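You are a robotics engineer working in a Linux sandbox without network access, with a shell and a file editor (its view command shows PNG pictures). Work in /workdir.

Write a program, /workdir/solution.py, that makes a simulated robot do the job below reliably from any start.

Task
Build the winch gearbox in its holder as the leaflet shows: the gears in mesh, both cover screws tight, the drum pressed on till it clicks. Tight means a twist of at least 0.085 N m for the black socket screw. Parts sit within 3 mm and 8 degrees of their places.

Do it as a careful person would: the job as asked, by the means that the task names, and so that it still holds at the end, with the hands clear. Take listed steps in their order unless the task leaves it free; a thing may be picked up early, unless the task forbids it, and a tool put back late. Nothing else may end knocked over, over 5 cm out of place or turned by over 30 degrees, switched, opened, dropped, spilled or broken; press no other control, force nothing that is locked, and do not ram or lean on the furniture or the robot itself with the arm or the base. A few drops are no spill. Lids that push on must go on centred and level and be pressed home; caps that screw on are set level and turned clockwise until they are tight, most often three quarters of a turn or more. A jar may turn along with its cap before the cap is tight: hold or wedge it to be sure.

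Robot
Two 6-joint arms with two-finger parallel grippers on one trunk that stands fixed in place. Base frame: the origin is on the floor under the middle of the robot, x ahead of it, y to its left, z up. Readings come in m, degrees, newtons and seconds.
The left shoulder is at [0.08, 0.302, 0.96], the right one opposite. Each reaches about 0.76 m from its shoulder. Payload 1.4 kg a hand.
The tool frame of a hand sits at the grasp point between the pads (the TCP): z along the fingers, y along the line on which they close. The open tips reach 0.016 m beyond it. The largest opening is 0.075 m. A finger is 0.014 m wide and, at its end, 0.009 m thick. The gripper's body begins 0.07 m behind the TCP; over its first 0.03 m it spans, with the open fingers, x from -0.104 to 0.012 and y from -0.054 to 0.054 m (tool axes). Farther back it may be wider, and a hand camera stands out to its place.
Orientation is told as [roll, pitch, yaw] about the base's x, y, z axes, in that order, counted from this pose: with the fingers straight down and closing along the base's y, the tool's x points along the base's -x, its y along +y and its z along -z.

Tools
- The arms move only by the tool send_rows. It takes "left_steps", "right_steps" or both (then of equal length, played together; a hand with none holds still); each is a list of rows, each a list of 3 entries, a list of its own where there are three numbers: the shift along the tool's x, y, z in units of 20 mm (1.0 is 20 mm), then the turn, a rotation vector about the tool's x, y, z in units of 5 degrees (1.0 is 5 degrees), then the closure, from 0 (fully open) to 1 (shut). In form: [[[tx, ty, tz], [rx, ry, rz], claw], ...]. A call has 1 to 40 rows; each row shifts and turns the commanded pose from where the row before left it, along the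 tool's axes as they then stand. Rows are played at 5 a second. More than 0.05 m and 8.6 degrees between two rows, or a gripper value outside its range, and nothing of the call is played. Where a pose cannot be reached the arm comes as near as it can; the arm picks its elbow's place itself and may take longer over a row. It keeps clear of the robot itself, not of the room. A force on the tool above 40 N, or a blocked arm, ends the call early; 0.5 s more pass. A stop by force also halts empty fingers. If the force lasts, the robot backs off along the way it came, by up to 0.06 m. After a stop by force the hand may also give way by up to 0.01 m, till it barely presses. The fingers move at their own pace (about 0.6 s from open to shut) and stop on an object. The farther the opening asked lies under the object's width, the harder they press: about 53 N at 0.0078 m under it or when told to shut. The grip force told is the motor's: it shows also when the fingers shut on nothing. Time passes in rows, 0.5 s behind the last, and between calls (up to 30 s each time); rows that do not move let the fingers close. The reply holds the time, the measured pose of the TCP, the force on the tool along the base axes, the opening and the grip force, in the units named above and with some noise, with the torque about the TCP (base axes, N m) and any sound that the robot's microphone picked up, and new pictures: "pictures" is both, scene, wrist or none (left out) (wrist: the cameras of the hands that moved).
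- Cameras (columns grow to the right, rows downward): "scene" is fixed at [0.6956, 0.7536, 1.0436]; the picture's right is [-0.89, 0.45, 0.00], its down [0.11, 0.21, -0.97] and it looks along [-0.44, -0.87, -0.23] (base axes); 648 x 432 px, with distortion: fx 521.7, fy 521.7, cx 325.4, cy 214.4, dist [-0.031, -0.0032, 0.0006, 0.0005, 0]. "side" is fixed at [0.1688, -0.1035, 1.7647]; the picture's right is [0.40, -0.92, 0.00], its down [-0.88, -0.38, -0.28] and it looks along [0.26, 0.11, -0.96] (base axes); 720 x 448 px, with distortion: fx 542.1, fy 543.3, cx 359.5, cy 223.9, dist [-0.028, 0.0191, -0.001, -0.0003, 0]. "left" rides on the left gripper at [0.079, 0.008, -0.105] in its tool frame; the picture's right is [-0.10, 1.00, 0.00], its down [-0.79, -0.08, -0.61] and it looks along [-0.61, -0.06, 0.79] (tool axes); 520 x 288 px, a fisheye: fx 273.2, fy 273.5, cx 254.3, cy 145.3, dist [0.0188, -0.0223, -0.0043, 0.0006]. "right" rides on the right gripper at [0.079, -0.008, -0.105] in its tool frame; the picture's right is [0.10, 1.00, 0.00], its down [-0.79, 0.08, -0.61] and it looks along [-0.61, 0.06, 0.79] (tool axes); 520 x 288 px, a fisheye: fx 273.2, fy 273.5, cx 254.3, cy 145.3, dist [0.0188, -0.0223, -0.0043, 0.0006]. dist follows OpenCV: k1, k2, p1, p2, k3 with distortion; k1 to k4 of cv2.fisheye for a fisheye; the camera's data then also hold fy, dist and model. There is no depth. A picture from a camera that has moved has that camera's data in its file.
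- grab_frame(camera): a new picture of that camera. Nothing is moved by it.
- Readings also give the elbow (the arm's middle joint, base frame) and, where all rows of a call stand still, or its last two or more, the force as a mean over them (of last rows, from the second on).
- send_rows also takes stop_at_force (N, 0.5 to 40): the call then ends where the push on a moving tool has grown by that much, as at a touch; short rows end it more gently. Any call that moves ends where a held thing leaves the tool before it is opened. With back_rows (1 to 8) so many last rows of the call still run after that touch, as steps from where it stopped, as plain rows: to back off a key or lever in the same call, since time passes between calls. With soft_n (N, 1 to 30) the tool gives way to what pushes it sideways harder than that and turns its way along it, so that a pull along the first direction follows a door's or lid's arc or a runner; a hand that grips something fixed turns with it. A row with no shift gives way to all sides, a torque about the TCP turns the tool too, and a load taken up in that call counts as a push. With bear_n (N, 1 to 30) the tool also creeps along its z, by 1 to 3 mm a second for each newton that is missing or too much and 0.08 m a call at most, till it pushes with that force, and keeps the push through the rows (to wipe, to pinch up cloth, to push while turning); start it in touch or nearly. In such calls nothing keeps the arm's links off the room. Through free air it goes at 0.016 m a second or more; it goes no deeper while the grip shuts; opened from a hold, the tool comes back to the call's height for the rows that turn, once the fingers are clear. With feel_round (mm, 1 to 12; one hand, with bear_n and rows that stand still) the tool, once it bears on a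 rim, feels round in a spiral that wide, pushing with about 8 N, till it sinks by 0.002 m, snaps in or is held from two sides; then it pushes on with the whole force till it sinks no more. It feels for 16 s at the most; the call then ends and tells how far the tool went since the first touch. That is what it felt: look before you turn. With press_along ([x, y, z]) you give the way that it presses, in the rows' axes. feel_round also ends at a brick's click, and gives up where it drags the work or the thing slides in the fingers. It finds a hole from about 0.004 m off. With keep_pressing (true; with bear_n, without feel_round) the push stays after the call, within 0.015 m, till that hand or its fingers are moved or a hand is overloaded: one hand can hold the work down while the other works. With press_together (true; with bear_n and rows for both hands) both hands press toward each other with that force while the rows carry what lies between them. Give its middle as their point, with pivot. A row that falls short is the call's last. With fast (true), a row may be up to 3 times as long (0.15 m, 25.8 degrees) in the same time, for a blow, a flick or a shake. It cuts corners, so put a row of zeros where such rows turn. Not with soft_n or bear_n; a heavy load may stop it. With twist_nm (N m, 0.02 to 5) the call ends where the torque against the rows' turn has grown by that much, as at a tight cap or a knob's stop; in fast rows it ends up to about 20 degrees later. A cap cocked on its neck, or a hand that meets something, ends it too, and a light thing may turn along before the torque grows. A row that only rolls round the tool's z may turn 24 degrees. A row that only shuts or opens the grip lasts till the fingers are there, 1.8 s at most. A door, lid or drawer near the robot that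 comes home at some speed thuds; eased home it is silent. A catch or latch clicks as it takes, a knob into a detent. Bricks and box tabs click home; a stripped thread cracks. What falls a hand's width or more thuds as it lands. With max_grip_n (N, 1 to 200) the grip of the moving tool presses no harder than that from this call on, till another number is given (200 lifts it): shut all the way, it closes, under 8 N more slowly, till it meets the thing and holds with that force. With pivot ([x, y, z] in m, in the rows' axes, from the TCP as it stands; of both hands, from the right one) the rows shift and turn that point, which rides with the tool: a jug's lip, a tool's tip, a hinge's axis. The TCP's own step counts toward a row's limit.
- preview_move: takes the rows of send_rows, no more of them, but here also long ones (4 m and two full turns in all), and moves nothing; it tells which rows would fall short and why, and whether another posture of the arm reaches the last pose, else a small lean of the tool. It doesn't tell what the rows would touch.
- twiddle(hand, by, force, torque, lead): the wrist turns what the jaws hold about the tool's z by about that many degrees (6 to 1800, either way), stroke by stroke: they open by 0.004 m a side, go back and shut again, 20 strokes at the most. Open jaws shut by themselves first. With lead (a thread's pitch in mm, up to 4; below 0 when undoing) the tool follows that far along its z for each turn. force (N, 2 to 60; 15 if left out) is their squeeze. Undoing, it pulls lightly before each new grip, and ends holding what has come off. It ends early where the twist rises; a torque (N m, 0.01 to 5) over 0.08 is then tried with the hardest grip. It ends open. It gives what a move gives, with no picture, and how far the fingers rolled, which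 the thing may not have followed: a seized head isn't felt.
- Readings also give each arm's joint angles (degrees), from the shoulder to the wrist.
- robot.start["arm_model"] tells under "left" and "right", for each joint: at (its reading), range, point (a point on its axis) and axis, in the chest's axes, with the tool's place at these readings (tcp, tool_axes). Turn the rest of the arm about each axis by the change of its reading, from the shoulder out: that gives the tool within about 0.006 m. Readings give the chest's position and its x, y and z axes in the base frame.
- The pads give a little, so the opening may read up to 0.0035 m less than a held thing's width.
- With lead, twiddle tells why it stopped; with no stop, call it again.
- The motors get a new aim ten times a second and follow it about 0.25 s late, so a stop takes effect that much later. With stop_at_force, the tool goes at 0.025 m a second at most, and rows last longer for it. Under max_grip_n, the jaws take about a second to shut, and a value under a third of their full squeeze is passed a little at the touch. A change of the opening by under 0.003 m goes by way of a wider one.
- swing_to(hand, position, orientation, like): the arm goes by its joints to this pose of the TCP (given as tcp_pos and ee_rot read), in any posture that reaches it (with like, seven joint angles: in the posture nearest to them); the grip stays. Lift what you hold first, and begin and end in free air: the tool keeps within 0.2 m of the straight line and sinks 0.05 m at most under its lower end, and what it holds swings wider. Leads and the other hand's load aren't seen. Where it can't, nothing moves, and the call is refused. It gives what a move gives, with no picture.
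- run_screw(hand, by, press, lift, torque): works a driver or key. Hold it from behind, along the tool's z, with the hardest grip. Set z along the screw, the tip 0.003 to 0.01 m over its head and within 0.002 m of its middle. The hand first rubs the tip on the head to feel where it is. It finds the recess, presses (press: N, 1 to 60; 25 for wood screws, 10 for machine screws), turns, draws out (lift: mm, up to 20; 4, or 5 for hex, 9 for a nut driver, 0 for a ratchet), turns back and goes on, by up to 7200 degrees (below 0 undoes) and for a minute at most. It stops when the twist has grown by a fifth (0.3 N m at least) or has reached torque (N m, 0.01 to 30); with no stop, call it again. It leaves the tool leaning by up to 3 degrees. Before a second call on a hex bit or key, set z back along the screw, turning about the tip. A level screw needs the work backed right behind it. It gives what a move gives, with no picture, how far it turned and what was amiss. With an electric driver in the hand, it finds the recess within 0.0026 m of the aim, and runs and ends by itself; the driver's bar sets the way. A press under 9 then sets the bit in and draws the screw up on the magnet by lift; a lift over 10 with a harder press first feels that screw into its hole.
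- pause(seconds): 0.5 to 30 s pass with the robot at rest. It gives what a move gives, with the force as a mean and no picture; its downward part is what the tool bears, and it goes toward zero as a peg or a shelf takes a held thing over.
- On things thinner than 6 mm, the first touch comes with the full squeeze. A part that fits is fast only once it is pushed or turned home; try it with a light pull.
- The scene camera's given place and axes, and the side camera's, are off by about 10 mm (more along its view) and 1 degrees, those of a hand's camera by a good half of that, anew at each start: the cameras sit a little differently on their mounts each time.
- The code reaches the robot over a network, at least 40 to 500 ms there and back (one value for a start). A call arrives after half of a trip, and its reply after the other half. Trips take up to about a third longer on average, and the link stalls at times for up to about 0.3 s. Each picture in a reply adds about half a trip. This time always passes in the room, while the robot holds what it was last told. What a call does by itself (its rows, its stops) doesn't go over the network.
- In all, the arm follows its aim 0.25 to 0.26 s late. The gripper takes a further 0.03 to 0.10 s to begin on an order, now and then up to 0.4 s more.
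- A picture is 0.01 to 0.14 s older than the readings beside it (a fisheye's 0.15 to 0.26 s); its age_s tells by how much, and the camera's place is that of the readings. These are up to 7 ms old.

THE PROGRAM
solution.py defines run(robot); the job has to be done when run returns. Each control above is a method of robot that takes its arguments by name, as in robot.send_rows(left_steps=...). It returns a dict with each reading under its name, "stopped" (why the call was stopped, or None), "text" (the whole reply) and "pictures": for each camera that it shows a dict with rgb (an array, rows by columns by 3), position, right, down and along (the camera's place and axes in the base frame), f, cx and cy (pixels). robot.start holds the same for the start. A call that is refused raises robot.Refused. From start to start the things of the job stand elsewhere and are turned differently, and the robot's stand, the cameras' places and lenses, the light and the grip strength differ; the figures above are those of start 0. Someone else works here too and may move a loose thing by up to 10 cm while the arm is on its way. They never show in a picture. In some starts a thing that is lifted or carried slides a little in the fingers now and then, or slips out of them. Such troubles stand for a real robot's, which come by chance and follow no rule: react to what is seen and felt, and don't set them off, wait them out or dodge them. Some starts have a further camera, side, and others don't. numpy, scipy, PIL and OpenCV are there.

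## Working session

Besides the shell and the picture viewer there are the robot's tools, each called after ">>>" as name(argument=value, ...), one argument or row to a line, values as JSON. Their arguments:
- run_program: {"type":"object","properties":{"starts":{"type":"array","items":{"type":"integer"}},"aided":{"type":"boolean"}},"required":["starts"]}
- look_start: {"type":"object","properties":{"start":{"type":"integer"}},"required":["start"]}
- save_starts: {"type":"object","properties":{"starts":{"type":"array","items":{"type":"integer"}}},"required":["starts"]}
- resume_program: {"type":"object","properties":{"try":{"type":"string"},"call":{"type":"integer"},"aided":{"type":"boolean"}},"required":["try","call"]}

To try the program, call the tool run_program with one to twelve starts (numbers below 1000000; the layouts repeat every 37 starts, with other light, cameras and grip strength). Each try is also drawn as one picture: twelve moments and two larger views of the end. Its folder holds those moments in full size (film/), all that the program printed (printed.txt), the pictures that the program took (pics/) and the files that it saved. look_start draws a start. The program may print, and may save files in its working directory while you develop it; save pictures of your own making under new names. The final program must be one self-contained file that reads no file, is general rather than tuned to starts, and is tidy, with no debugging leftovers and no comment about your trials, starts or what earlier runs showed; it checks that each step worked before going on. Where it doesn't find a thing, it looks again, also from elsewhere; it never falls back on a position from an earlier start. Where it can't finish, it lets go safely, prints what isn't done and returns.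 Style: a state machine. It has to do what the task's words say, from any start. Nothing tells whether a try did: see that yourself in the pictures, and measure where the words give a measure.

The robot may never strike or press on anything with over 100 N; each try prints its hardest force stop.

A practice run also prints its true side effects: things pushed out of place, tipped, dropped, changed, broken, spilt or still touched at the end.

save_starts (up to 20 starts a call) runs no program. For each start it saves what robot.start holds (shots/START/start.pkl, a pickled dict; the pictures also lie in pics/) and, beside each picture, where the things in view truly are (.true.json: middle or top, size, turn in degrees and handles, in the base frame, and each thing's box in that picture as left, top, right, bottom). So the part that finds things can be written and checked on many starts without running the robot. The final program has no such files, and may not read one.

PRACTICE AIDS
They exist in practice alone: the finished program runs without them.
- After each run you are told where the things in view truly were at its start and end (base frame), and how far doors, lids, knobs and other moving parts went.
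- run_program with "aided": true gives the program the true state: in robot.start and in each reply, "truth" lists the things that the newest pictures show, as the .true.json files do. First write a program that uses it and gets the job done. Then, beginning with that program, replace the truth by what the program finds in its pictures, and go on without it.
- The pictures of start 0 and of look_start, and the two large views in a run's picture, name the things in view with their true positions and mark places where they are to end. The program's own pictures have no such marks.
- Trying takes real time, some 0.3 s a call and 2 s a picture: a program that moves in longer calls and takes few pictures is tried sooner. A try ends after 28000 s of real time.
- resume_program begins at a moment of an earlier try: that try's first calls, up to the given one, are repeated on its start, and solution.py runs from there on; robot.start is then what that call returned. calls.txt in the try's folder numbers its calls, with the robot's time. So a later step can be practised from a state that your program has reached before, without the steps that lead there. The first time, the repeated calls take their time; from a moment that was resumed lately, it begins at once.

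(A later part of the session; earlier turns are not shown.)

```bash
cd /workdir && cat src/c_arm.py
```

```text
# --------------------------------------------------------------------------
# The arms
# --------------------------------------------------------------------------

UPPER_ARM, FOREARM, WRIST_LINK = 0.264, 0.2522, 0.074
WRIST_IN_TOOL = np.array([-0.044, 0.0, -0.1663])
ELBOW_CRANK = 13.76
BEAM_CORNER = np.array([0.14, 0.85])        # x and z of the front top edge of the robot's trunk
HAND_BALLS = np.array([[0.073, 0, -0.122, 0.039], [-0.036, 0, -0.049, 0.09]])


def arm_base(hand):
    return np.array([0.06, 0.3 * SIDE[hand], 0.96])


def posture(hand, pose):
    """Points on the six joint axes, those axes, and how far the pose is within reach.

    The last is a length: the least of what is left of the arm's stretch, of the room before
    the trunk and of the joints' ranges, with a degree counted as two millimetres.
    """
    base, wrist, fingers = arm_base(hand), pose @ WRIST_IN_TOOL, pose.R[:, 2]
    out = unit(at(wrist - base, 0))
    pitch = np.array([-out[1], out[0], 0.0])
    link = unit(fingers - pitch * (fingers @ pitch))
    shoulder, knuckle = base + 0.02 * out, wrist - WRIST_LINK * link
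    span = norm(knuckle - shoulder)
    reach = min(span, UPPER_ARM + FOREARM - 1e-5)
    upper = (np.arctan2((knuckle - shoulder) @ out, knuckle[2] - shoulder[2])
             - np.arccos(min(1, (UPPER_ARM ** 2 + reach ** 2 - FOREARM ** 2) / (2 * UPPER_ARM * reach))))
    bend = np.arccos((reach ** 2 - UPPER_ARM ** 2 - FOREARM ** 2) / (2 * UPPER_ARM * FOREARM))
    elbow = shoulder + UPPER_ARM * (np.sin(upper) * out + np.cos(upper) * UP)
    swivel = np.cross(pitch, link)
    elbow_angle = np.degrees(bend) + ELBOW_CRANK
    wrist_angle = wrap(np.degrees(np.arctan2(link @ out, link[2]) - upper) - elbow_angle)
    roll_angle = np.degrees(np.arccos(np.clip(swivel @ pose.R[:, 0], -1, 1)))
    beam = norm(np.maximum((pose @ HAND_BALLS[:, :3])[:, ::2] - BEAM_CORNER, 0)) - HAND_BALLS[:, 3]
    spare = min(UPPER_ARM + FOREARM - span, beam.min(),
                2 * MM * min(170 - elbow_angle, 88 - abs(wrist_angle), 118 - roll_angle))
    return (np.array([base, shoulder, elbow, knuckle, wrist, wrist]),
            np.array([UP, pitch, pitch, pitch, swivel, fingers]), spare)


class Correction:
    """Maps the pose that an arm reads to its true pose over the mat; learnt from pictures.

    Its terms are six joint offsets, the sag of four joints under their load, and a small
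    turn and shift of the tool and a shift of the base.
    """
    MEAN = np.r_[np.zeros(6), np.radians([0.02, 0.15, 0.5, 0.4]), np.zeros(9)]
    SIGMA = np.r_[np.radians([0.5, 0.5, 0.8, 1.6, 1.5, 1.5, 0.03, 0.12, 0.2, 0.3, 0.35, 0.35, 0.35]),
                  np.array([1.5, 1.5, 1.5, 20, 20, 2]) * MM]
    SCATTER = np.diag(np.square(np.r_[np.radians([0.18] * 3), [0.7 * MM] * 3]))

    def __init__(self, hand):
        self.hand = hand
        self.terms = self.MEAN.copy()
        self.covariance = np.diag(self.SIGMA ** 2)
        self.count = 0
        self.latest = None

    def model(self, read):
        """The true pose by the terms alone, and how it changes with them."""
        points, axes, _ = posture(self.hand, read)
        masses = ((1.0, (points[1] + points[2]) / 2), (1.0, (points[2] + points[3]) / 2),
                  (0.45, 0.3 * points[3] + 0.7 * points[4]), (0.4, points[4]),
                  (0.7, read @ np.array([-0.04, 0, -0.1])))
        loads = np.array([sum(axes[j] @ np.cross(c - points[j], -9.81 * m * UP) for m, c in masses[j - 1:])
                          for j in range(1, 5)])
        angles = self.terms[:6] + np.r_[0, self.terms[6:10] * loads, 0]
        pose = read @ Pose(self.terms[13:16], turn(self.terms[10:13]))
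        for point, axis, angle in zip(points[::-1], axes[::-1], angles[::-1]):
            R = turn(axis * angle)
            pose = Pose(point - R @ point, R) @ pose
        joints = np.r_[axes.T, np.cross(axes, pose.p - points).T]
        tool = np.kron(np.eye(2), pose.R)
        return pose.shifted(self.terms[16:]), np.c_[joints, joints[:, 1:5] * loads, tool, np.eye(6)[:, 3:]]

    def true(self, read):
        pose = self.model(read)[0]
        if self.latest is None:
            return pose
        where, rest = self.latest
        away = norm(read.p - where.p) + angle_between(read.R, where.R) * 2 * MM
        return pose.nudged(rest * np.exp(-(away / 0.06) ** 2))

    def read(self, true):
        """The reading at which the tool truly has this pose."""
        pose = true
        for _ in range(4):
            pose = pose.nudged(true.minus(self.true(pose)))
        return pose

    def doubt(self, read):
        J = self.model(read)[1]
        return J @ self.covariance @ J.T + self.SCATTER

    def learn(self, read, seen, covariance):
        pose, J = self.model(read)
        spread = J @ self.covariance @ J.T + self.SCATTER + covariance
        miss = seen.minus(pose)
        surprise = miss @ np.linalg.solve(spread, miss)
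        gain = self.covariance @ J.T @ np.linalg.inv(spread * max(1, surprise / 15))
        self.terms = self.terms + gain @ miss
        self.covariance = self.covariance - gain @ J @ self.covariance
        self.count += 1
        self.latest = read, seen.minus(self.model(read)[0])


class Arm:
    """One arm with its gripper and camera. All poses given to it and by it are true poses."""

    def __init__(self, robot, hand):
        self.robot, self.hand = robot, hand
        self.correction = Correction(hand)
        self.reply = robot.start
        self.aim = self.reading()
        self.claw = 0.0
        picture = robot.start['pictures'][hand]
        self.nominal = self.reading().inv() @ camera_pose(picture)
        self.nominal.p = np.array([0.079, 0.008 * SIDE[hand], -0.105])
        self.mount = None

    def value(self, name):
        return self.reply[f'{self.hand}_{name}']

    def reading(self):
        roll, pitch, yaw = self.value('ee_rot')
        return Pose(self.value('tcp_pos'), attitude(yaw, -pitch, roll))

    @property
    def pose(self):
        return self.correction.true(self.reading())

    @property
    def width(self):
        return self.value('gripper_width')

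    @property
    def force(self):
        return np.array(self.reply.get(f'{self.hand}_mean force', self.value('wrist_force')))

    def spare(self, pose):
        return posture(self.hand, self.correction.read(pose))[2]

    def rows(self, start, goal, step, swing=8.0):
        """Rows that lead straight from one commanded pose to another."""
        local = start.inv() @ goal
        twist = rotvec(local.R)
        count = int(np.ceil(max(norm(local.p) / step, np.degrees(norm(twist)) / swing, 1e-6)))
        return [[(turn(-twist * k / count) @ local.p / count / 0.02).tolist(),
                 (np.degrees(twist) / count / 5).tolist(), self.claw] for k in range(count)]

    def still(self, count):
        return [[[0, 0, 0], [0, 0, 0], self.claw]] * count

    def send(self, rows, aim=None, **options):
        """Plays rows. aim is where they leave the command, if they all run as told."""
        for k in range(0, len(rows), 40):
            self.reply = self.robot.send_rows(**{f'{self.hand}_steps': rows[k:k + 40]}, **options)
            if self.reply['stopped']:
                break
        lost = aim is None or self.reply['stopped'] or 'out of reach' in self.reply['text']
        self.aim = self.reading() if lost else aim
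        return self.reply

    def move(self, *poses, step=0.03, settle=0, **options):
        """Goes through the poses on straight lines, in free air."""
        rows, aim = [], self.aim
        for pose in poses:
            goal = self.correction.read(pose)
            rows += self.rows(aim, goal, step)
            aim = goal
        reply = self.send(rows + self.still(settle), aim, **options)
        now = self.reading()
        self.aim = self.aim.toward(now, 0.2 if norm(self.aim.p - now.p) < 4 * MM else 0.8)
        return reply

    def shift(self, way, step=2 * MM, settle=0, **options):
        """Goes on by this way from where the command stands."""
        now = self.reading()
        true = self.correction.true(now)
        aim = self.aim.nudged(self.correction.read(true.shifted(way)).minus(now))
        return self.send(self.rows(self.aim, aim, step) + self.still(settle), aim, **options)

    def trim(self, pose, within=0.5 * MM, tries=3):
        """Takes out what the joints' friction has left of the way to the pose."""
        goal = self.correction.read(pose)
        for _ in range(tries):
            miss = goal.minus(self.reading())
            if norm(miss[3:]) < within and norm(miss[:3]) < np.radians(0.7):
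                break
            aim = self.aim.nudged(miss * np.r_[[0.5] * 3, [0.8] * 3])
            self.send(self.rows(self.aim, aim, 0.01), aim)
            self.aim = aim

    def set_opening(self, width, **options):
        self.claw = float(np.clip(1 - width / OPENING, 0, 1))
        return self.send(self.still(2), self.aim, **options)

    def snap(self):
        return self.robot.grab_frame(camera=self.hand)['pictures'][self.hand]

    def look(self, picture=None):
        """A picture with the camera's true pose. What it tells is learnt by the correction."""
        picture = picture or self.snap()
        read = camera_pose(picture) @ self.nominal.inv()
        tool = self.correction.true(read)
        shot = Shot(picture, tool @ self.mount)
        shot.hidden = gripper_mask(shot, tool, self.width)
        lever = np.eye(6)
        lever[3:, :3] = np.cross(np.eye(3), shot.pose.p - tool.p).T
        doubt = lever @ self.correction.doubt(read) @ lever.T
        found = locate_on_grid(shot, 2.5 * np.sqrt(np.diag(doubt)))
        if found:
            shot.pose, covariance = found
            shot.located = True
            back = np.linalg.inv(lever)
            self.correction.learn(read, shot.pose @ self.mount.inv(), back @ covariance @ back.T)
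        shot.tool = shot.pose @ self.mount.inv()
        return shot
```

```bash
cd /workdir && cat src/d_shapes.py src/e_relief.py
```

```text
# --------------------------------------------------------------------------
# The shapes of the parts, and fitting them to pictures
# --------------------------------------------------------------------------

def ring(radius, z, count=24, centre=(0.0, 0.0)):
    """Points and tangents on a level circle."""
    a = np.arange(count) * 2 * np.pi / count
    return (at(centre, z) + radius * np.c_[np.cos(a), np.sin(a), 0 * a], np.c_[-np.sin(a), np.cos(a), 0 * a])


def line(a, b, count=8):
    """Points and tangents on a straight edge, without its ends."""
    a, b = np.array(a, float), np.array(b, float)
    return a + (b - a) * np.linspace(0.1, 0.9, count)[:, None], np.tile(unit(b - a), (count, 1))


def joined(edges):
    return np.concatenate([e[0] for e in edges]), np.concatenate([e[1] for e in edges])


class Round:
    """A part that is round about its upright axis, given in millimetres from its foot.

    steps are its cylinders (radius, bottom, top); teeth reach beyond those named in toothed.
    """

    def __init__(self, steps, bore=0.0, toothed=()):
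        self.steps = np.array(steps, float) * MM
        self.bore = bore * MM
        self.outer = self.steps.copy()
        self.outer[list(toothed), 0] += 1.5 * MM
        self.height = self.steps[-1, 2]
        self.radius = self.outer[:, 0].max()

    def outline(self, eye):
        """The edges seen from eye, all in the part's own frame."""
        edges = [ring(self.bore, self.height)] if self.bore else []
        for r, low, high in self.steps:
            edges += [ring(r, z, 24 if r < 0.012 else 48) for z in (low, high)]
            for side in (-1, 1):
                a = np.arctan2(eye[1], eye[0]) + side * np.arccos(min(1, r / norm(eye[:2])))
                flank = r * np.array([np.cos(a), np.sin(a)])
                edges.append(line(at(flank, low), at(flank, high), 1 + int((high - low) / (1.2 * MM))))
        points, tangents = joined(edges)
        d = eye - points
        seen = np.ones(len(points), bool)
        for r, low, high in self.steps:
            t0, t1 = np.sort([(z - points[:, 2]) / d[:, 2] for z in (low + 0.05 * MM, high - 0.05 * MM)], 0)
            t0 = np.maximum(t0, 0)
            t = np.clip(-(points * d)[:, :2].sum(1) / norm(d[:, :2]) ** 2, t0, t1)
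            seen &= (t1 <= t0) | (norm((points + t[:, None] * d)[:, :2]) > r - 0.05 * MM)
        return points[seen], tangents[seen]

    def solids(self):
        """Points on each of its cylinders."""
        return [np.r_[ring(r, low)[0], ring(r, high)[0]] for r, low, high in self.steps]


SHAPES = {
    'bush': Round([(5.7, 0, 8), (8.4, 8, 13.5)], bore=3.1),
    'short shaft': Round([(3, 0, 43)]),
    'long shaft': Round([(3, 0, 58)]),
    'spacer': Round([(5.5, 0, 9)], bore=3.2),
    'orange gear': Round([(22.5, 0, 9), (7.5, 9, 18)], bore=3.1, toothed=(0, 1)),
    'pinion': Round([(7.5, 0, 9), (5.4, 9, 18)], bore=3.0, toothed=(0,)),
    'blue gear': Round([(22.5, 0, 9)], bore=3.1, toothed=(0,)),
    'screw': Round([(2.8, 0, 10), (4.8, 10, 16)]),
    'drum': Round([(15, 0, 2), (8.5, 2, 20), (15, 20, 22)]),
}

# The case, in a frame on the table under its middle; its length runs along y.
CASE_HALF = np.array([27, 66]) * MM
FLOOR, POST_TOP = 16 * MM, 42 * MM
POST_HALF, POST_SPAN = 14 * MM, np.array([51, 65]) * MM
IN, MID, OUT = 38 * MM, 8 * MM, -22 * MM
SCREW_HOLES = (58 * MM, -58 * MM)


def case_outline(eye):
    w = CASE_HALF[0]
    edges = [ring(6 * MM, FLOOR, centre=(0, y)) for y in (IN, MID, OUT)]
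    edges += [ring(2.75 * MM, POST_TOP, 16, (0, y)) for y in SCREW_HOLES]
    for s in (-1, 1):
        edges.append(line([s * w, -0.05, FLOOR], [s * w, 0.05, FLOOR], 30))
        for y in POST_SPAN * s:
            edges.append(line([-POST_HALF, y, POST_TOP], [POST_HALF, y, POST_TOP], 12))
        for x in (-POST_HALF, POST_HALF):
            edges.append(line([x, s * POST_SPAN[0], POST_TOP], [x, s * POST_SPAN[1], POST_TOP]))
    return joined(edges)


def freedom(turns=(0, 0, 0), shifts=(0, 0, 0), axes=np.eye(3)):
    """Covariance of a pose that may be off by these degrees and millimetres along the axes."""
    B = np.kron(np.eye(2), axes)
    return B @ np.diag(np.square(np.r_[np.radians(turns), np.array(shifts) * MM] + 1e-6)) @ B.T


def align(shot, outline, pose, covariance, search=0):
    """The pose that lays an outline on the picture's edges, and the share of it found there.

    With search, the best of the shifts up to that many sigmas is taken as the start.
    """
    def edges_at(pose):
        points, tangents = outline(pose.inv() @ shot.pose.p)
        points = pose @ points
        uv, normals = shot.across(points, tangents @ pose.R.T)
        seen = shot.shows(uv)
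        points, uv, normals = points[seen], uv[seen], normals[seen]
        slope = np.array([((shot.project(points + d * 1e-5) - uv) * normals).sum(1) for d in np.eye(3)]).T / 1e-5
        return uv, normals, np.c_[np.cross(points - pose.p, slope), slope]

    prior, stiffness = pose, np.linalg.inv(covariance)
    uv, normals, J = edges_at(pose)
    if len(uv) < 12:
        return pose, 0.0
    if search:
        pose = pose.shifted(best_shift(shot, pose, outline, covariance[3:, 3:] * search ** 2))
    for reach in (3, 2, 1.5, 1.5):
        uv, normals, J = edges_at(pose)
        if len(uv) < 12:
            return pose, 0.0
        offset, contrast = shot.edges(uv, normals, reach)
        weight = 4 * np.clip(contrast / 12, 0, 1) ** 2 / (1 + (offset * 3 / reach) ** 2) ** 2
        H = (J.T * weight) @ J + stiffness
        pose = pose.nudged(np.linalg.solve(H, J.T @ (weight * offset) - stiffness @ pose.minus(prior)))
    return pose, float(np.mean((abs(offset) < 0.7) * np.clip(contrast / 10, 0, 1)))


def best_shift(shot, pose, outline, spread):
    """The shift within the ellipsoid spread at which the outline meets the most contrast."""
    points, tangents = outline(pose.inv() @ shot.pose.p)
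    points = pose @ points
    normals = shot.across(points, tangents @ pose.R.T)[1]
    sizes, axes = np.linalg.eigh(spread)
    pixel = norm(pose.p - shot.pose.p) / shot.focal[0]
    counts = np.minimum(np.ceil(np.sqrt(sizes[1:]) / pixel / 1.2), 14).astype(int)
    grid = np.stack(np.meshgrid(*(np.linspace(-1, 1, 2 * n + 1) for n in counts)), -1).reshape(-1, 2)
    grid = grid[norm(grid) <= 1]
    shifts = (grid * np.sqrt(sizes[1:])) @ axes[:, 1:].T
    uv = shot.project(points + shifts[:, None])
    contrast = norm(sample(shot.rgb, uv + normals) - sample(shot.rgb, uv - normals))
    merit = (np.sqrt(np.minimum(contrast, 60)) * shot.shows(uv)).mean(1)
    return shifts[np.argmax(merit * (1 - 0.1 * norm(grid) ** 2))]
# --------------------------------------------------------------------------
# Room for the gripper
# --------------------------------------------------------------------------

# What each finger touches with: boxes of (lower end, upper end, front, thickness), tool frame.
FINGER_BOXES = np.array([[15.8, 4.3, -6.5, 9.3], [4.3, -11.2, -33, 10.3], [-11.2, -13.4, -33, 16],
                         [-13.4, -33, -54, 18.3], [-33, -47, -83, 24], [-47, -70, -104, 27]]) * MM
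HEEL = np.array([7.5, 0, 15.8]) * MM        # the fingertips' corner toward the camera
BODY_BOXES = np.array([[[-104, -54, -100], [12, 54, -70]], [[-80, -36, -200], [-8, 36, -100]],
                       [[0, -14, -135], [80, 14, -112]], [[68, -28, -145], [115, 28, -95]]]) * MM


def box_skin(low, high, step):
    """Points on the faces of a box."""
    counts = np.ceil((np.array(high) - low) / step).astype(int) + 1
    index = np.indices(counts).reshape(3, -1).T
    index = index[((index == 0) | (index == counts - 1)).any(1)]
    return low + index * (np.array(high) - low) / (counts - 1)


@functools.lru_cache(maxsize=None)
def gripper_skin(millimetres):
    """Points on the gripper at this opening, and the room that each is to keep under it."""
    half = millimetres * MM / 2
    finger = [box_skin([front, half, top], [HEEL[0], half + thick, end], 4 * MM if end > -0.02 else 7 * MM)
              for end, top, front, thick in FINGER_BOXES]
    finger = np.concatenate(finger)
    points = np.concatenate([finger, finger * [1, -1, 1]] + [box_skin(*b, 9 * MM) for b in BODY_BOXES])
    return points, np.interp(-points[:, 2], np.array([-5, -4, 30, 70]) * MM, np.array([0, 1.5, 3, 8]) * MM)


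def tips_at(point, R, ahead):
    """The tool's pose with the fingertips' heel level with point, and so far behind it."""
    return Pose(point + unit(at(R[:, 0], 0)) * ahead - R @ HEEL, R)


class Relief:
    """The height of everything on the table, in cells of a millimetre."""
    CORNER, SIZE = np.array([0.0, -0.55]), (900, 1150)
    MARGINS = (1, 2, 3, 5, 8, 12)

    def __init__(self, blocks):
        """blocks are pairs of a convex outline and the height of its top."""
        heights = np.zeros(self.SIZE, np.uint8)
        for outline, top in sorted(blocks, key=lambda block: block[1]):
            cells = np.rint((outline[:, :2] - self.CORNER)[:, ::-1] / MM * 8).astype(np.int32)
            cv2.fillConvexPoly(heights, cells, int(min(255, round((top - TABLE) / MM))), shift=3)
        self.layers = {m: cv2.dilate(heights, disc(m)) for m in self.MARGINS}

    def under(self, points, margin):
        cells = np.rint((points[..., :2] - self.CORNER) / MM).astype(int)
        rows, columns = (np.clip(cells[..., k], 0, self.SIZE[k] - 1) for k in (0, 1))
        return TABLE + self.layers[margin][rows, columns] * MM

    def room(self, pose, *widths):
        """Millimetres that the gripper has to its sides at this pose, at each opening; 0 if none."""
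        skins = [gripper_skin(round(w / MM)) for w in widths]
        points = pose @ np.concatenate([s[0] for s in skins])
        points[:, 2] -= np.concatenate([s[1] for s in skins])
        points = points[points[:, 2] < TABLE + 0.2]
        room = 0
        for margin in self.MARGINS:
            if (points[:, 2] < self.under(points, margin)).any():
                break
            room = margin
        return room

    def lift(self, pose, points):
        """How far the pose has to rise for the points, given in its frame, to pass over everything."""
        points = pose @ points
        return (self.under(points, self.MARGINS[-1]) - points[:, 2]).max()


def slab(pose, half, top):
    return pose @ np.array([[x * half[0], y * half[1], 0] for x, y in ((-1, -1), (-1, 1), (1, 1), (1, -1))]), top


def column(xy, radius, top):
    return ring(radius, 0, 16, xy)[0], top


def case_blocks(case):
    posts = [slab(case @ Pose([0, s * POST_SPAN.mean(), 0]), (POST_HALF, np.ptp(POST_SPAN) / 2), TABLE + POST_TOP)
             for s in (-1, 1)]
    return posts + [slab(case, CASE_HALF, TABLE + FLOOR), slab(case, (0.037, 0.087), TABLE + 0.012)]
```

```bash
cd /workdir && cat dev/harness.py dev/lib.py ex/common.py ex/common2.py ex/e10.py ex/e7.py
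```

```text
# ---- dev only ----
import pickle, sys, io, time, traceback
np.set_printoptions(precision=4, suppress=True, linewidth=200)
_G = globals()
class Rec:
    def __init__(s, robot):
        s.r = robot; s.log = [('start', {}, robot.start)]; s.Refused = robot.Refused; s.start = robot.start
        s.base = 0; s.f = open('log.pkl', 'wb'); pickle.dump(s.log[0], s.f); s.n = 0; s.t = 0; s.truth = {}
    def __getattr__(s, n):
        def f(**k):
            try:
                o = getattr(s.r, n)(**k)
            finally:
                s.n += 1
            pickle.dump((n, k, o), s.f); s.f.flush(); s.t = o.get('t', s.t)
            if o.get('truth'): s.truth = o['truth']
            if o.get('stopped'): L('   STOP', o['stopped'][:90])
            return o
        return f
_logf = open('log.txt', 'w'); REC = None
def L(*a):
    print(f'{REC.base+REC.n:4d} {REC.t:6.1f}', *[f'{v:.2f}' if isinstance(v, (float, np.floating)) else v for v in a], file=_logf, flush=True)
def mm(v): return np.round(np.asarray(v) * 1e3, 1)
def dm(v): return np.round(np.asarray(v) * ([57.3] * 3 + [1e3] * 3), 1)
class _P(pickle.Pickler):
    def persistent_id(s, o):
        if o is REC: return 'robot'
        if isinstance(o, type) and _G.get(o.__name__) is o: return 'c:' + o.__name__
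        if callable(o) and _G.get(getattr(o, '__name__', '')) is o: return 'c:' + o.__name__
        for k, v in SHAPES.items():
            if o is v: return 's:' + k
    def reducer_override(s, o):
        if not isinstance(o, type) and _G.get(type(o).__name__) is type(o) and not isinstance(o, BaseException):
            return object.__new__, (type(o),), o.__dict__
        return NotImplemented
class _U(pickle.Unpickler):
    def persistent_load(s, k):
        return REC if k == 'robot' else _G[k[2:]] if k[0] == 'c' else SHAPES[k[2:]]
def checkpoint(state, note=''):
    n = REC.base + REC.n
    with open(f'state_{n}.pkl', 'wb') as f: _P(f).dump(state)
    L('== checkpoint', note)
def restore(run, n):
    REC.base = n
    return _U(open(f'/workdir/runs/{run}/state_{n}.pkl', 'rb')).load()
_npic = [0]
def show(s, pts=(), name='', zoom=2, box=None):
    im = np.clip((s.rgb / 255) ** 0.75 * 255, 0, 255)
    x0, y0, x1, y1 = [int(v) for v in (box if box is not None else (0, 0, 520, 288))]
    im = cv2.warpAffine(im, np.array([[zoom, 0, -x0 * zoom], [0, zoom, -y0 * zoom]], float), (int((x1 - x0) * zoom), int((y1 - y0) * zoom)), flags=cv2.INTER_CUBIC)
    im = np.ascontiguousarray(np.clip(im, 0, 255).astype(np.uint8))
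    for P, col in zip(pts, [(255, 255, 0), (255, 0, 255), (0, 255, 255)] * 9):
        for q in (s.project(P).reshape(-1, 2) - [x0, y0]) * zoom: cv2.circle(im, (int(round(q[0])), int(round(q[1]))), 1 if zoom > 2.5 else 0, col, -1)
    cv2.putText(im, f'{REC.base+REC.n} {name}', (2, 12), 0, .45, (255, 255, 255))
    cv2.imwrite(f'my_{REC.base+REC.n:04d}_{_npic[0]}.png', im[..., ::-1]); _npic[0] += 1
def drawn(s, outline, pose): return pose @ outline(pose.inv() @ s.pose.p)[0]
def zoomed(s, items, name='', half=55):
    pts = [drawn(s, o, p) for o, p in items]; c = s.project(pts[0].mean(0))
    show(s, pts, name, 165 / half, (c[0] - half, c[1] - half, c[0] + half, c[1] + half))
def run(robot):
    global REC
    REC = Rec(robot)
    try:
        dev_main(REC)
    except Exception:
        L(traceback.format_exc()); print(traceback.format_exc()[-600:])
import glob,pickle,sys
_src=''.join(open(f).read() for f in sorted(glob.glob('/workdir/src/*.py')))
exec(compile(_src,'src','exec'))
np.set_printoptions(precision=4,suppress=True,linewidth=200)
def sv(f,im): cv2.imwrite(f,np.clip(im,0,255).astype(np.uint8)[...,::-1] if im.ndim==3 else im)
class Fake: pass
def replay(*fs):
    """shots of experiment logs"""
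    arms=None; out=[]
    for f in fs:
        L=pickle.load(open(f,'rb'))
        if arms is None:
            r=Fake(); r.start=L[0][2]; arms={h:Arm(r,h) for h in HANDS}
            for h in HANDS:
                pics=[];w=.075
                for n,k,o in L:
                    w=o.get(h+'_gripper_width',w)
                    if h in o.get('pictures',{}) and w>.074: pics.append(o['pictures'][h])
                arms[h].mount=camera_on_tool(pics[:4],arms[h].nominal,.0751)
        for i,(n,k,o) in enumerate(L):
            for h in HANDS:
                if h+'_tcp_pos' in o: arms[h].reply=o
                if h in o.get('pictures',{}):
                    a=arms[h]; pr=a.correction.true(camera_pose(o['pictures'][h])@a.nominal.inv())
                    s=a.look(o['pictures'][h]); s.hand=h; s.err=s.tool.minus(pr); s.name=f'{f[5:8]}:{i}'; out.append(s)
    return arms,out
def overlay(s,pts=(),zoom=2,box=None,gain=1.0):
    im=np.clip((s.rgb/255)**(0.75)*255*gain,0,255)
    if box is None: box=(0,0,520,288)
    x0,y0,x1,y1=[int(v) for v in box]
    im=cv2.warpAffine(im,np.array([[zoom,0,-x0*zoom],[0,zoom,-y0*zoom]],float),(int((x1-x0)*zoom),int((y1-y0)*zoom)),flags=cv2.INTER_CUBIC)
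    im=np.ascontiguousarray(np.clip(im,0,255).astype(np.uint8))
    for P,col in pts:
        P=np.asarray(P); uv=s.project(P) if P.shape[-1]==3 else P
        for q in (uv.reshape(-1,2)-[x0,y0])*zoom: cv2.circle(im,(int(round(q[0])),int(round(q[1]))),1,col,-1)
    return im
def tile(ims,cols):
    h=max(i.shape[0] for i in ims);w=max(i.shape[1] for i in ims)
    ims=[np.pad(i,((0,h-i.shape[0]),(0,w-i.shape[1]),(0,0))) for i in ims]; ims+=[ims[0]*0]*(-len(ims)%cols)
    return np.vstack([np.hstack(ims[i:i+cols]) for i in range(0,len(ims),cols)])
def load_shots(f):
    out=[]
    for d in pickle.load(open(f,'rb')):
        s=Shot.__new__(Shot); s.__dict__=d; out.append(s)
    return out
def ortho(s,c,half,z,res=0.2e-3,gain=1.):
    """picture laid on the level z, x up, y left"""
    xs=c[0]+np.arange(half[0],-half[0],-res); ys=c[1]+np.arange(half[1],-half[1],-res)
    P=np.stack(np.broadcast_arrays(xs[:,None],ys[None],z),-1)
    return np.clip((np.clip(sample(s.rgb,s.project(P)),0,255)/255)**.75*255*gain,0,255).astype(np.uint8)
def readlog(run):
    f=open(f'/workdir/runs/{run}/log.pkl','rb'); L=[]
    while True:
        try: L.append(pickle.load(f))
        except EOFError: return L
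def text(o): return ' | '.join(l for l in o['text'].split('\n') if not any(k in l for k in ('left_','right_','chest')))
def setup(robot, hands=('left',), case=(0.33, 0.05)):
    S = dict(arms={h: Arm(robot, h) for h in hands}, case=None)
    for h, a in S['arms'].items():
        pics = [robot.start['pictures'][h]]; s = SIDE[h]; reads = []
        for p, yaw, tilt in (((case[0]-.06, case[1]+.06*s, .88), -10*s, -10), ((case[0], case[1]+.03*s, .86), -70*s, 10), ((case[0]-.02, case[1], .84), 0, 15)):
            a.move(Pose(p, attitude(yaw, tilt))); pics.append(a.snap())
        a.mount = camera_on_tool(pics, a.nominal, a.width)
        for p in pics[1:]: shot = a.look(p)
        shot = a.look(pics[1])
        c, share = align(shot, case_outline, Pose(at(case, TABLE)), freedom((0, 0, 1), (8, 8, .1)), 2.5)
        L(h, 'mount', dm(a.mount.minus(a.nominal)), 'case', mm(c.p), share)
        a.move(Pose([.28, .3 * s, .93], attitude(0, 0)))
        if S['case'] is None: S['case'] = c; S['off'] = at(c.p[:2] - case, 0)
        else: a.correction.terms[16:18] += np.round((S['case'].p - c.p)[:2] / GRID) * GRID
    return S
def rep(a, note=''):
    L(note, mm(a.pose.p), 'lag', mm(a.reading().p - a.aim.p), 'F', a.force, 'T', a.value('wrist_torque'), 'w', mm(a.width), a.value('gripper_force'))
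def txt(r):
    L('   TXT', ' | '.join(l for l in r['text'].split('\n') if not any(k in l for k in ('left_', 'right_', 'chest', 'joints allow')))[:600])
def where(kind, near):
    T = REC.truth; T = T['things'] if isinstance(T, dict) else T
    c = [t['centre'] for t in T if all(w in t['name'] for w in kind.split())]
    return min(c, key=lambda c: norm(np.array(c[:2]) - near[:2]))[:2] if c else near
def tip_pose(p, R, ahead=None):
    tilt = Pose(p, R).tilt; ahead = np.interp(tilt, (0, 20), (6.5, 4)) * MM if ahead is None else ahead
    back = unit(at(R[:, 0], 0))
    return Pose(p + back * ahead - R @ np.array([7.5, 0, 15.8]) * MM, R)
def up(a, z=.87): return Pose(at(a.pose.p, z), a.pose.R)
def pick(S, a, kind, xy, yaw, tilt, low, z0=TABLE, opening=None, force=None, ahead=None, safe=.87):
    sh = SHAPES[kind]; xy = np.array(xy); R = attitude(yaw, tilt)
    g = lambda part, up: tip_pose(part.p + UP * (low * MM + up), R, ahead)
    a.claw = max(0, 1 - (opening or 2 * sh.radius + .014) / OPENING)
    for _ in range(3):
        part = Pose(at(xy, z0) + S['off'])
        a.move(up(a, safe), Pose(at(g(part, 0).p, safe), R), g(part, .05)); s = a.look()
        now = np.array(where(kind, xy))
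        if norm(now - xy) < .003: break
        L('moved to', now); xy = now
    for h in (.02, 0):
        a.move(g(part, h), step=.015); a.trim(g(part, h)); s = a.look()
        part, share = align(s, sh.outline, part, freedom(shifts=(2, 2, 0)), 2 if h else 1)
        L(kind, 'at', mm(part.p), share, s.located, 'tool off', dm(s.tool.minus(g(part, h))))
    zoomed(s, [(sh.outline, part)], kind, 75)
    a.trim(g(part, 0)); tool = a.pose
    a.set_opening(0, **({'max_grip_n': force} if force else {})); a.send(a.still(3), a.aim); rep(a, 'gripped')
    held = a.pose.inv() @ part; held.p[1] = 0
    a.shift(UP * .03, step=.008)
    return see_held(a, kind, held, 'lifted')
def see_held(a, kind, held, name=''):
    sh = SHAPES[kind]; s = a.look()
    part, share = align(s, sh.outline, s.tool @ held, freedom((.3, 1.5, .3), (1, .3, 1), s.tool.R), 2)
    L('held', name, share, 'moved', dm((s.tool.inv() @ part).minus(held)), 'part', mm(part.p), 'axis', np.round(np.degrees(part.R[:2, 2]), 1), s.located); zoomed(s, [(sh.outline, part)], 'held ' + name, 75)
    return s.tool.inv() @ part
def hover(S, a, kind, held, target, yaw, h=.003, safe=.87):
    tool = Pose([0, 0, 0], held.R.T); R = spin(yaw - tool.yaw)
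    g = lambda h: Pose(target + UP * h, R) @ held.inv()
    a.move(up(a, safe), Pose(at(g(0).p, safe), g(0).R), g(h + .008))
    held = see_held(a, kind, held); a.move(g(h), step=.004); a.trim(g(h), .3 * MM); held = see_held(a, kind, held)
    a.trim(g(h), .25 * MM); rep(a, 'hover'); L('   miss', dm(a.pose.minus(g(h))))
    return held
def lower(a, held, total, step=1.5, fmax=18):
    f0 = a.force
    for k in range(int(total / step)):
        r = a.shift(-UP * step * MM, step=step * MM, settle=2); L('  down', mm((a.pose @ held).p), 'F', (a.force - f0).round(1), *[l for l in r['text'].split('\n') if 'sound' in l or 'heard' in l])
        if a.force[2] - f0[2] > fmax: break
    txt(r)
def seated(S, a, kind, y, z):
    s = a.look(); sh = SHAPES[kind]
    part, share = align(s, sh.outline, Pose(S['case'] @ np.array([0, y, z - TABLE])), freedom((2, 2, 0), (.3, .3, 2.5)), 2)
    L('seated', kind, mm(part.p), np.degrees(part.R[:2, 2]).round(1), share); zoomed(s, [(sh.outline, part)], 'seated', 75)
GRIPS = {'bush': (8.9, 17), 'short shaft': (33, 6), 'long shaft': (46, 6), 'spacer': (2, 11), 'orange gear': (10.5, 18), 'pinion': (10.5, 11), 'blue gear': (2, 48), 'screw': (10.7, 10), 'drum': (4, 30)}
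def world0(S):
    o = S['off']; P = lambda x, y, yaw=0: Pose(np.array([x, y, TABLE]) + o, spin(yaw))
    S['fixed'] = case_blocks(S['case']) + [slab(P(.49, .154), (.026, .104), .764), slab(P(.49, .069), (.034, .008), .834), slab(P(.491, .44), (.06, .06), .816), slab(P(.51, -.115, -21), (.03, .066), .756)]
    S['fixed'] += [slab(P(.72 + k * .005, .05), (.1, .2), .745 + k * .008) for k in range(25)]
    S['loose'] = [[k, P(x, y).p + UP * z] for k, x, y, z in (('bush', .326, .185, 0), ('bush', .232, .001, 0), ('bush', .537, .311, 0), ('short shaft', .49, .239, .008), ('short shaft', .49, .205, .008), ('long shaft', .49, .171, .008),
        ('spacer', .575, .107, 0), ('orange gear', .568, .03, 0), ('pinion', .426, .151, 0), ('blue gear', .411, .008, 0), ('screw', .585, .181, 0), ('screw', .565, .271, 0), ('drum', .371, -.098, 0))]
    S['fitted'] = []
def relief(S, skip=None):
    return Relief(S['fixed'] + [column(p, r, p[2] + hi) for k, p in [t for t in S['loose'] + S['fitted'] if t is not skip] for r, lo, hi in SHAPES[k].outer])
def plan(S, thing, seat, hands=HANDS, tilts=range(0, 45, 5)):
    kind, p = thing; low, dia = np.array(GRIPS[kind]) * MM; rel = relief(S, thing); best = []
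    def options(h, p, tilt, widths, lift):
        out = []
        for yaw in range(-150, 151, 5):
            pose = tip_pose(p + UP * low, attitude(yaw, tilt)); sp = min(posture(h, pose)[2], posture(h, pose.shifted(UP * lift))[2])
            if sp < .006: continue
            room = rel.room(pose, *widths)
            az = np.degrees(np.arctan2(*(p - arm_base(h))[1::-1]))
            if room: out.append((10 / room + .05 / min(sp, .04) + abs(yaw - az) / 100, yaw, room))
        return min(out) if out else None
    for h in hands:
        for tilt in tilts:
            A = options(h, p, tilt, (dia, dia + .012), .06); B = A and options(h, seat, tilt, (dia, dia + .005), .06)
            if B: best.append((A[0] + B[0] + abs(tilt - 8) / 15, h, tilt, A[1], B[1], A[2], B[2]))
    L('plan', kind, min(best)); return min(best)[1:5]
def press_axis(a): return (a.correction.true(a.aim).R.T @ -UP).tolist()
def pick2(S, thing, seat, **k):
    for _ in range(3):
        h, tilt, pyaw, yaw = plan(S, thing, seat, **k); a = S['arms'][h]; kind = thing[0]; sh = SHAPES[kind]; low, dia = GRIPS[kind]
        for b in S['arms'].values():
            if b is not a and abs(b.pose.p[1]) < .29: b.move(up(b), Pose([.28, .3 * SIDE[b.hand], .93], attitude(0, 0)))
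        R = attitude(pyaw, tilt); g = lambda part, h: tip_pose(part.p + UP * (low * MM + h), R); part = Pose(thing[1]); a.claw = 1 - (dia * MM + .012) / OPENING
        a.move(up(a), Pose(at(g(part, 0).p, .87), R), g(part, .015)); s = a.look()
        part, share = align(s, sh.outline, part, freedom(shifts=(2, 2, 0)), 2)
        a.move(g(part, .001), step=.006); a.trim(g(part, 0), .8 * MM); s = a.look()
        part, share = align(s, sh.outline, part, freedom(shifts=(1, 1, 0)), 2)
        now = np.array(where(kind, (thing[1] - S['off'])[:2])) + S['off'][:2]
        if norm(now - thing[1][:2]) > .004: thing[1][:2] = now; L('moved'); continue
        L(kind, 'at', mm(part.p), share, s.located, 'tool off', dm(s.tool.minus(g(part, 0)))); zoomed(s, [(sh.outline, part)], kind, 75)
        a.set_opening(0); rep(a, 'gripped'); held = a.pose.inv() @ part; held.p[1] = 0
        a.shift(UP * .03, step=.008); S['loose'] = [t for t in S['loose'] if t is not thing]
        return a, see_held(a, kind, held, 'lifted'), yaw
def truth_of(kind, S, p):
    c = [t for t in REC.truth if all(w in t['name'] for w in kind.split())]
    t = min(c, key=lambda t: norm(np.array(t['centre']) + S['off'] - p)) if c else None
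    return t and (t['centre'], t['tilt'], t['yaw'])
def fit(S, thing, y, entry, seat, bear=8, wide=2.5, **k):
    kind = thing[0]; P = lambda z: S['case'] @ np.array([0, y, z * MM - TABLE])
    a, held, yaw = pick2(S, thing, P(seat), **k)
    held = hover(S, a, kind, held, P(entry), yaw, .002)
    st = lambda n: L('  ', n, mm((a.pose @ held).p), a.force, truth_of(kind, S, P(seat)))
    S['held'] = (a, held); checkpoint(S, 'hover ' + kind)
    r = a.shift(-UP * .007, step=MM, stop_at_force=4); st('touch' if r['stopped'] else 'free')
    if (a.pose @ held).p[2] > (entry - 3) * MM:
        r = a.send(a.still(5), bear_n=bear, feel_round=wide, press_along=press_axis(a)); txt(r); st('felt')
    r = a.shift(-UP * ((a.pose @ held).p[2] - seat * MM + .004), step=1.5 * MM, stop_at_force=7); st('down'); txt(r)
    held = see_held(a, kind, held, 'down')
    r = a.set_opening(GRIPS[kind][1] * MM + .005); txt(r); a.shift(UP * .03, step=.008); seated(S, a, kind, y, seat * MM); st('end')
    S['fitted'].append([kind, P(seat)]); checkpoint(S, kind)
def first(S, kind): return [t for t in S['loose'] if t[0] == kind][0]
def path(a, pivot, moves, **k):
    """moves: (shift, yaw) from the present command"""
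    now = a.reading(); true = a.correction.true(now); rows = []; aim = start = a.aim
    for d, yaw in moves:
        T = Pose(pivot + d, spin(yaw)) @ Pose(-pivot) @ true
        g = start.nudged(a.correction.read(T).minus(now)); rows += a.rows(aim, g, .05); aim = g
    return a.send(rows, None if 'bear_n' in k else aim, **k)
def circle(r, n, per, drop=0, twist=0, tper=8):
    out = []
    for k in range(1, n + 1):
        env = min(1, k / 3, (n - k) / 2); t = 2 * np.pi * k / per
        out.append((np.array([r * env * np.cos(t), r * env * np.sin(t), -drop * k / n]) * MM, twist * env * np.sin(2 * np.pi * k / tper)))
    return out
def path2(a, pivot, moves, **k):
    """moves: (shift, rotvec deg) from the present command"""
    now = a.reading(); true = a.correction.true(now); rows = []; aim = start = a.aim
    for d, rv in moves:
        T = Pose(pivot + d, turn(np.radians(rv))) @ Pose(-pivot) @ true
        g = start.nudged(a.correction.read(T).minus(now)); rows += a.rows(aim, g, .05); aim = g
    return a.send(rows, None if 'bear_n' in k else aim, **k)
def dev_main(robot):
    S = restore('015_start0', 41); a, held = S['held']; R = a.pose.R
    P = lambda z: S['case'] @ np.array([0, MID, z * MM - TABLE]); R = (a.pose @ held).R
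    for t in range(6):
        ang = t * 1.05 + .3; off = np.array([np.cos(ang), np.sin(ang), 0]) * 1.1 * MM
        for name in 'EFGH':
            t0 = REC.t; z3 = np.zeros(3)
            if name == 'H':
                u = -unit(at(a.pose.R[:, 0], 0)) * (-1); ax = np.cross(UP, u); al = 14
                g = Pose(P(758) + off - u * 2.5 * MM, turn(ax * np.radians(al)) @ R) @ held.inv(); a.move(g.shifted(UP * .003), g, step=.004); a.trim(g, .4 * MM, 2)
                a.shift(-UP * .004, step=MM); p0 = (a.pose @ held).p; f0 = a.force
                mv = [((u * k * .75 - UP * k * .2) * MM, z3) for k in range(1, 9)] + [((u * (6 - k * .25) - UP * (1.6 + k * .15)) * MM, -ax * al * k / 8) for k in range(1, 9)] + [((u * (4 - k * .5) - UP * 2.8) * MM, -ax * al) for k in range(1, 4)]
                r = path2(a, p0, mv)
            else:
                g = Pose(P(757.5) + off, R) @ held.inv(); a.move(g.shifted(UP * .003), g, step=.004); a.trim(g, .4 * MM, 2)
                a.shift(-UP * .003, step=MM); p0 = (a.pose @ held).p; f0 = a.force
                if p0[2] > .753:
                    if name == 'E': r = a.send(a.still(5), bear_n=8, feel_round=4, press_along=press_axis(a))
                    if name == 'F': r = a.send(a.still(5), bear_n=5, feel_round=7, press_along=press_axis(a))
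                    if name == 'G':
                        u = unit(at(a.pose.R[:, 1], 0)); v = np.cross(UP, u)
                        mv = [((u * 4.5 * np.sin(k * np.pi / 3) * min(1, (40 - k) / 3) + v * np.interp(k, (0, 3, 36, 40), (0, -2, 2, 0)) - UP * k / 40) * MM, z3) for k in range(1, 41)]
                        r = path2(a, p0, mv)
            p1 = (a.pose @ held).p; f1 = a.force
            a.shift(-UP * .002, step=MM); p2 = (a.pose @ held).p
            L(name, mm(p0 - P(756)), f0[2], '->', mm(p1 - P(756)), f1, mm(p2 - P(756))[2], a.force[2], 'IN' if p2[2] < .7525 else '', REC.t - t0)
            a.shift(UP * (.760 - p2[2] + .003), step=.004)
        a.move(Pose(P(765), R) @ held.inv())
        held = see_held(a, 'bush', held); s = a.look(); S['case'], sh = align(s, case_outline, S['case'], freedom((0, 0, .5), (1, 1, 0))); L('case', mm(S['case'].p), sh)
def dev_main(robot):
    a = Arm(robot, 'left'); rng = np.random.default_rng(0); out = []
    for h in HANDS:
        a = Arm(robot, h); s = SIDE[h]
        for k in range(220):
            P = Pose([rng.uniform(.15, .42), s * rng.uniform(-.25, .42), rng.uniform(.755, .88)], attitude(s * rng.uniform(-150, 100), rng.uniform(-20, 42)))
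            sp = posture(h, P)[2]
            if sp < -.01: continue
            mid = Pose([.33, s * .2, .88], attitude(P.yaw * .5, 0))
            rows = a.rows(a.aim, mid, 5, 400) + a.rows(mid, P, 5, 400)
            r = robot.preview_move(**{h + '_steps': rows}); out.append((h, P.p, P.R, sp, r['text']))
    pickle.dump(out, open('prev.pkl', 'wb')); L({k: v for k, v in r.items()})
```

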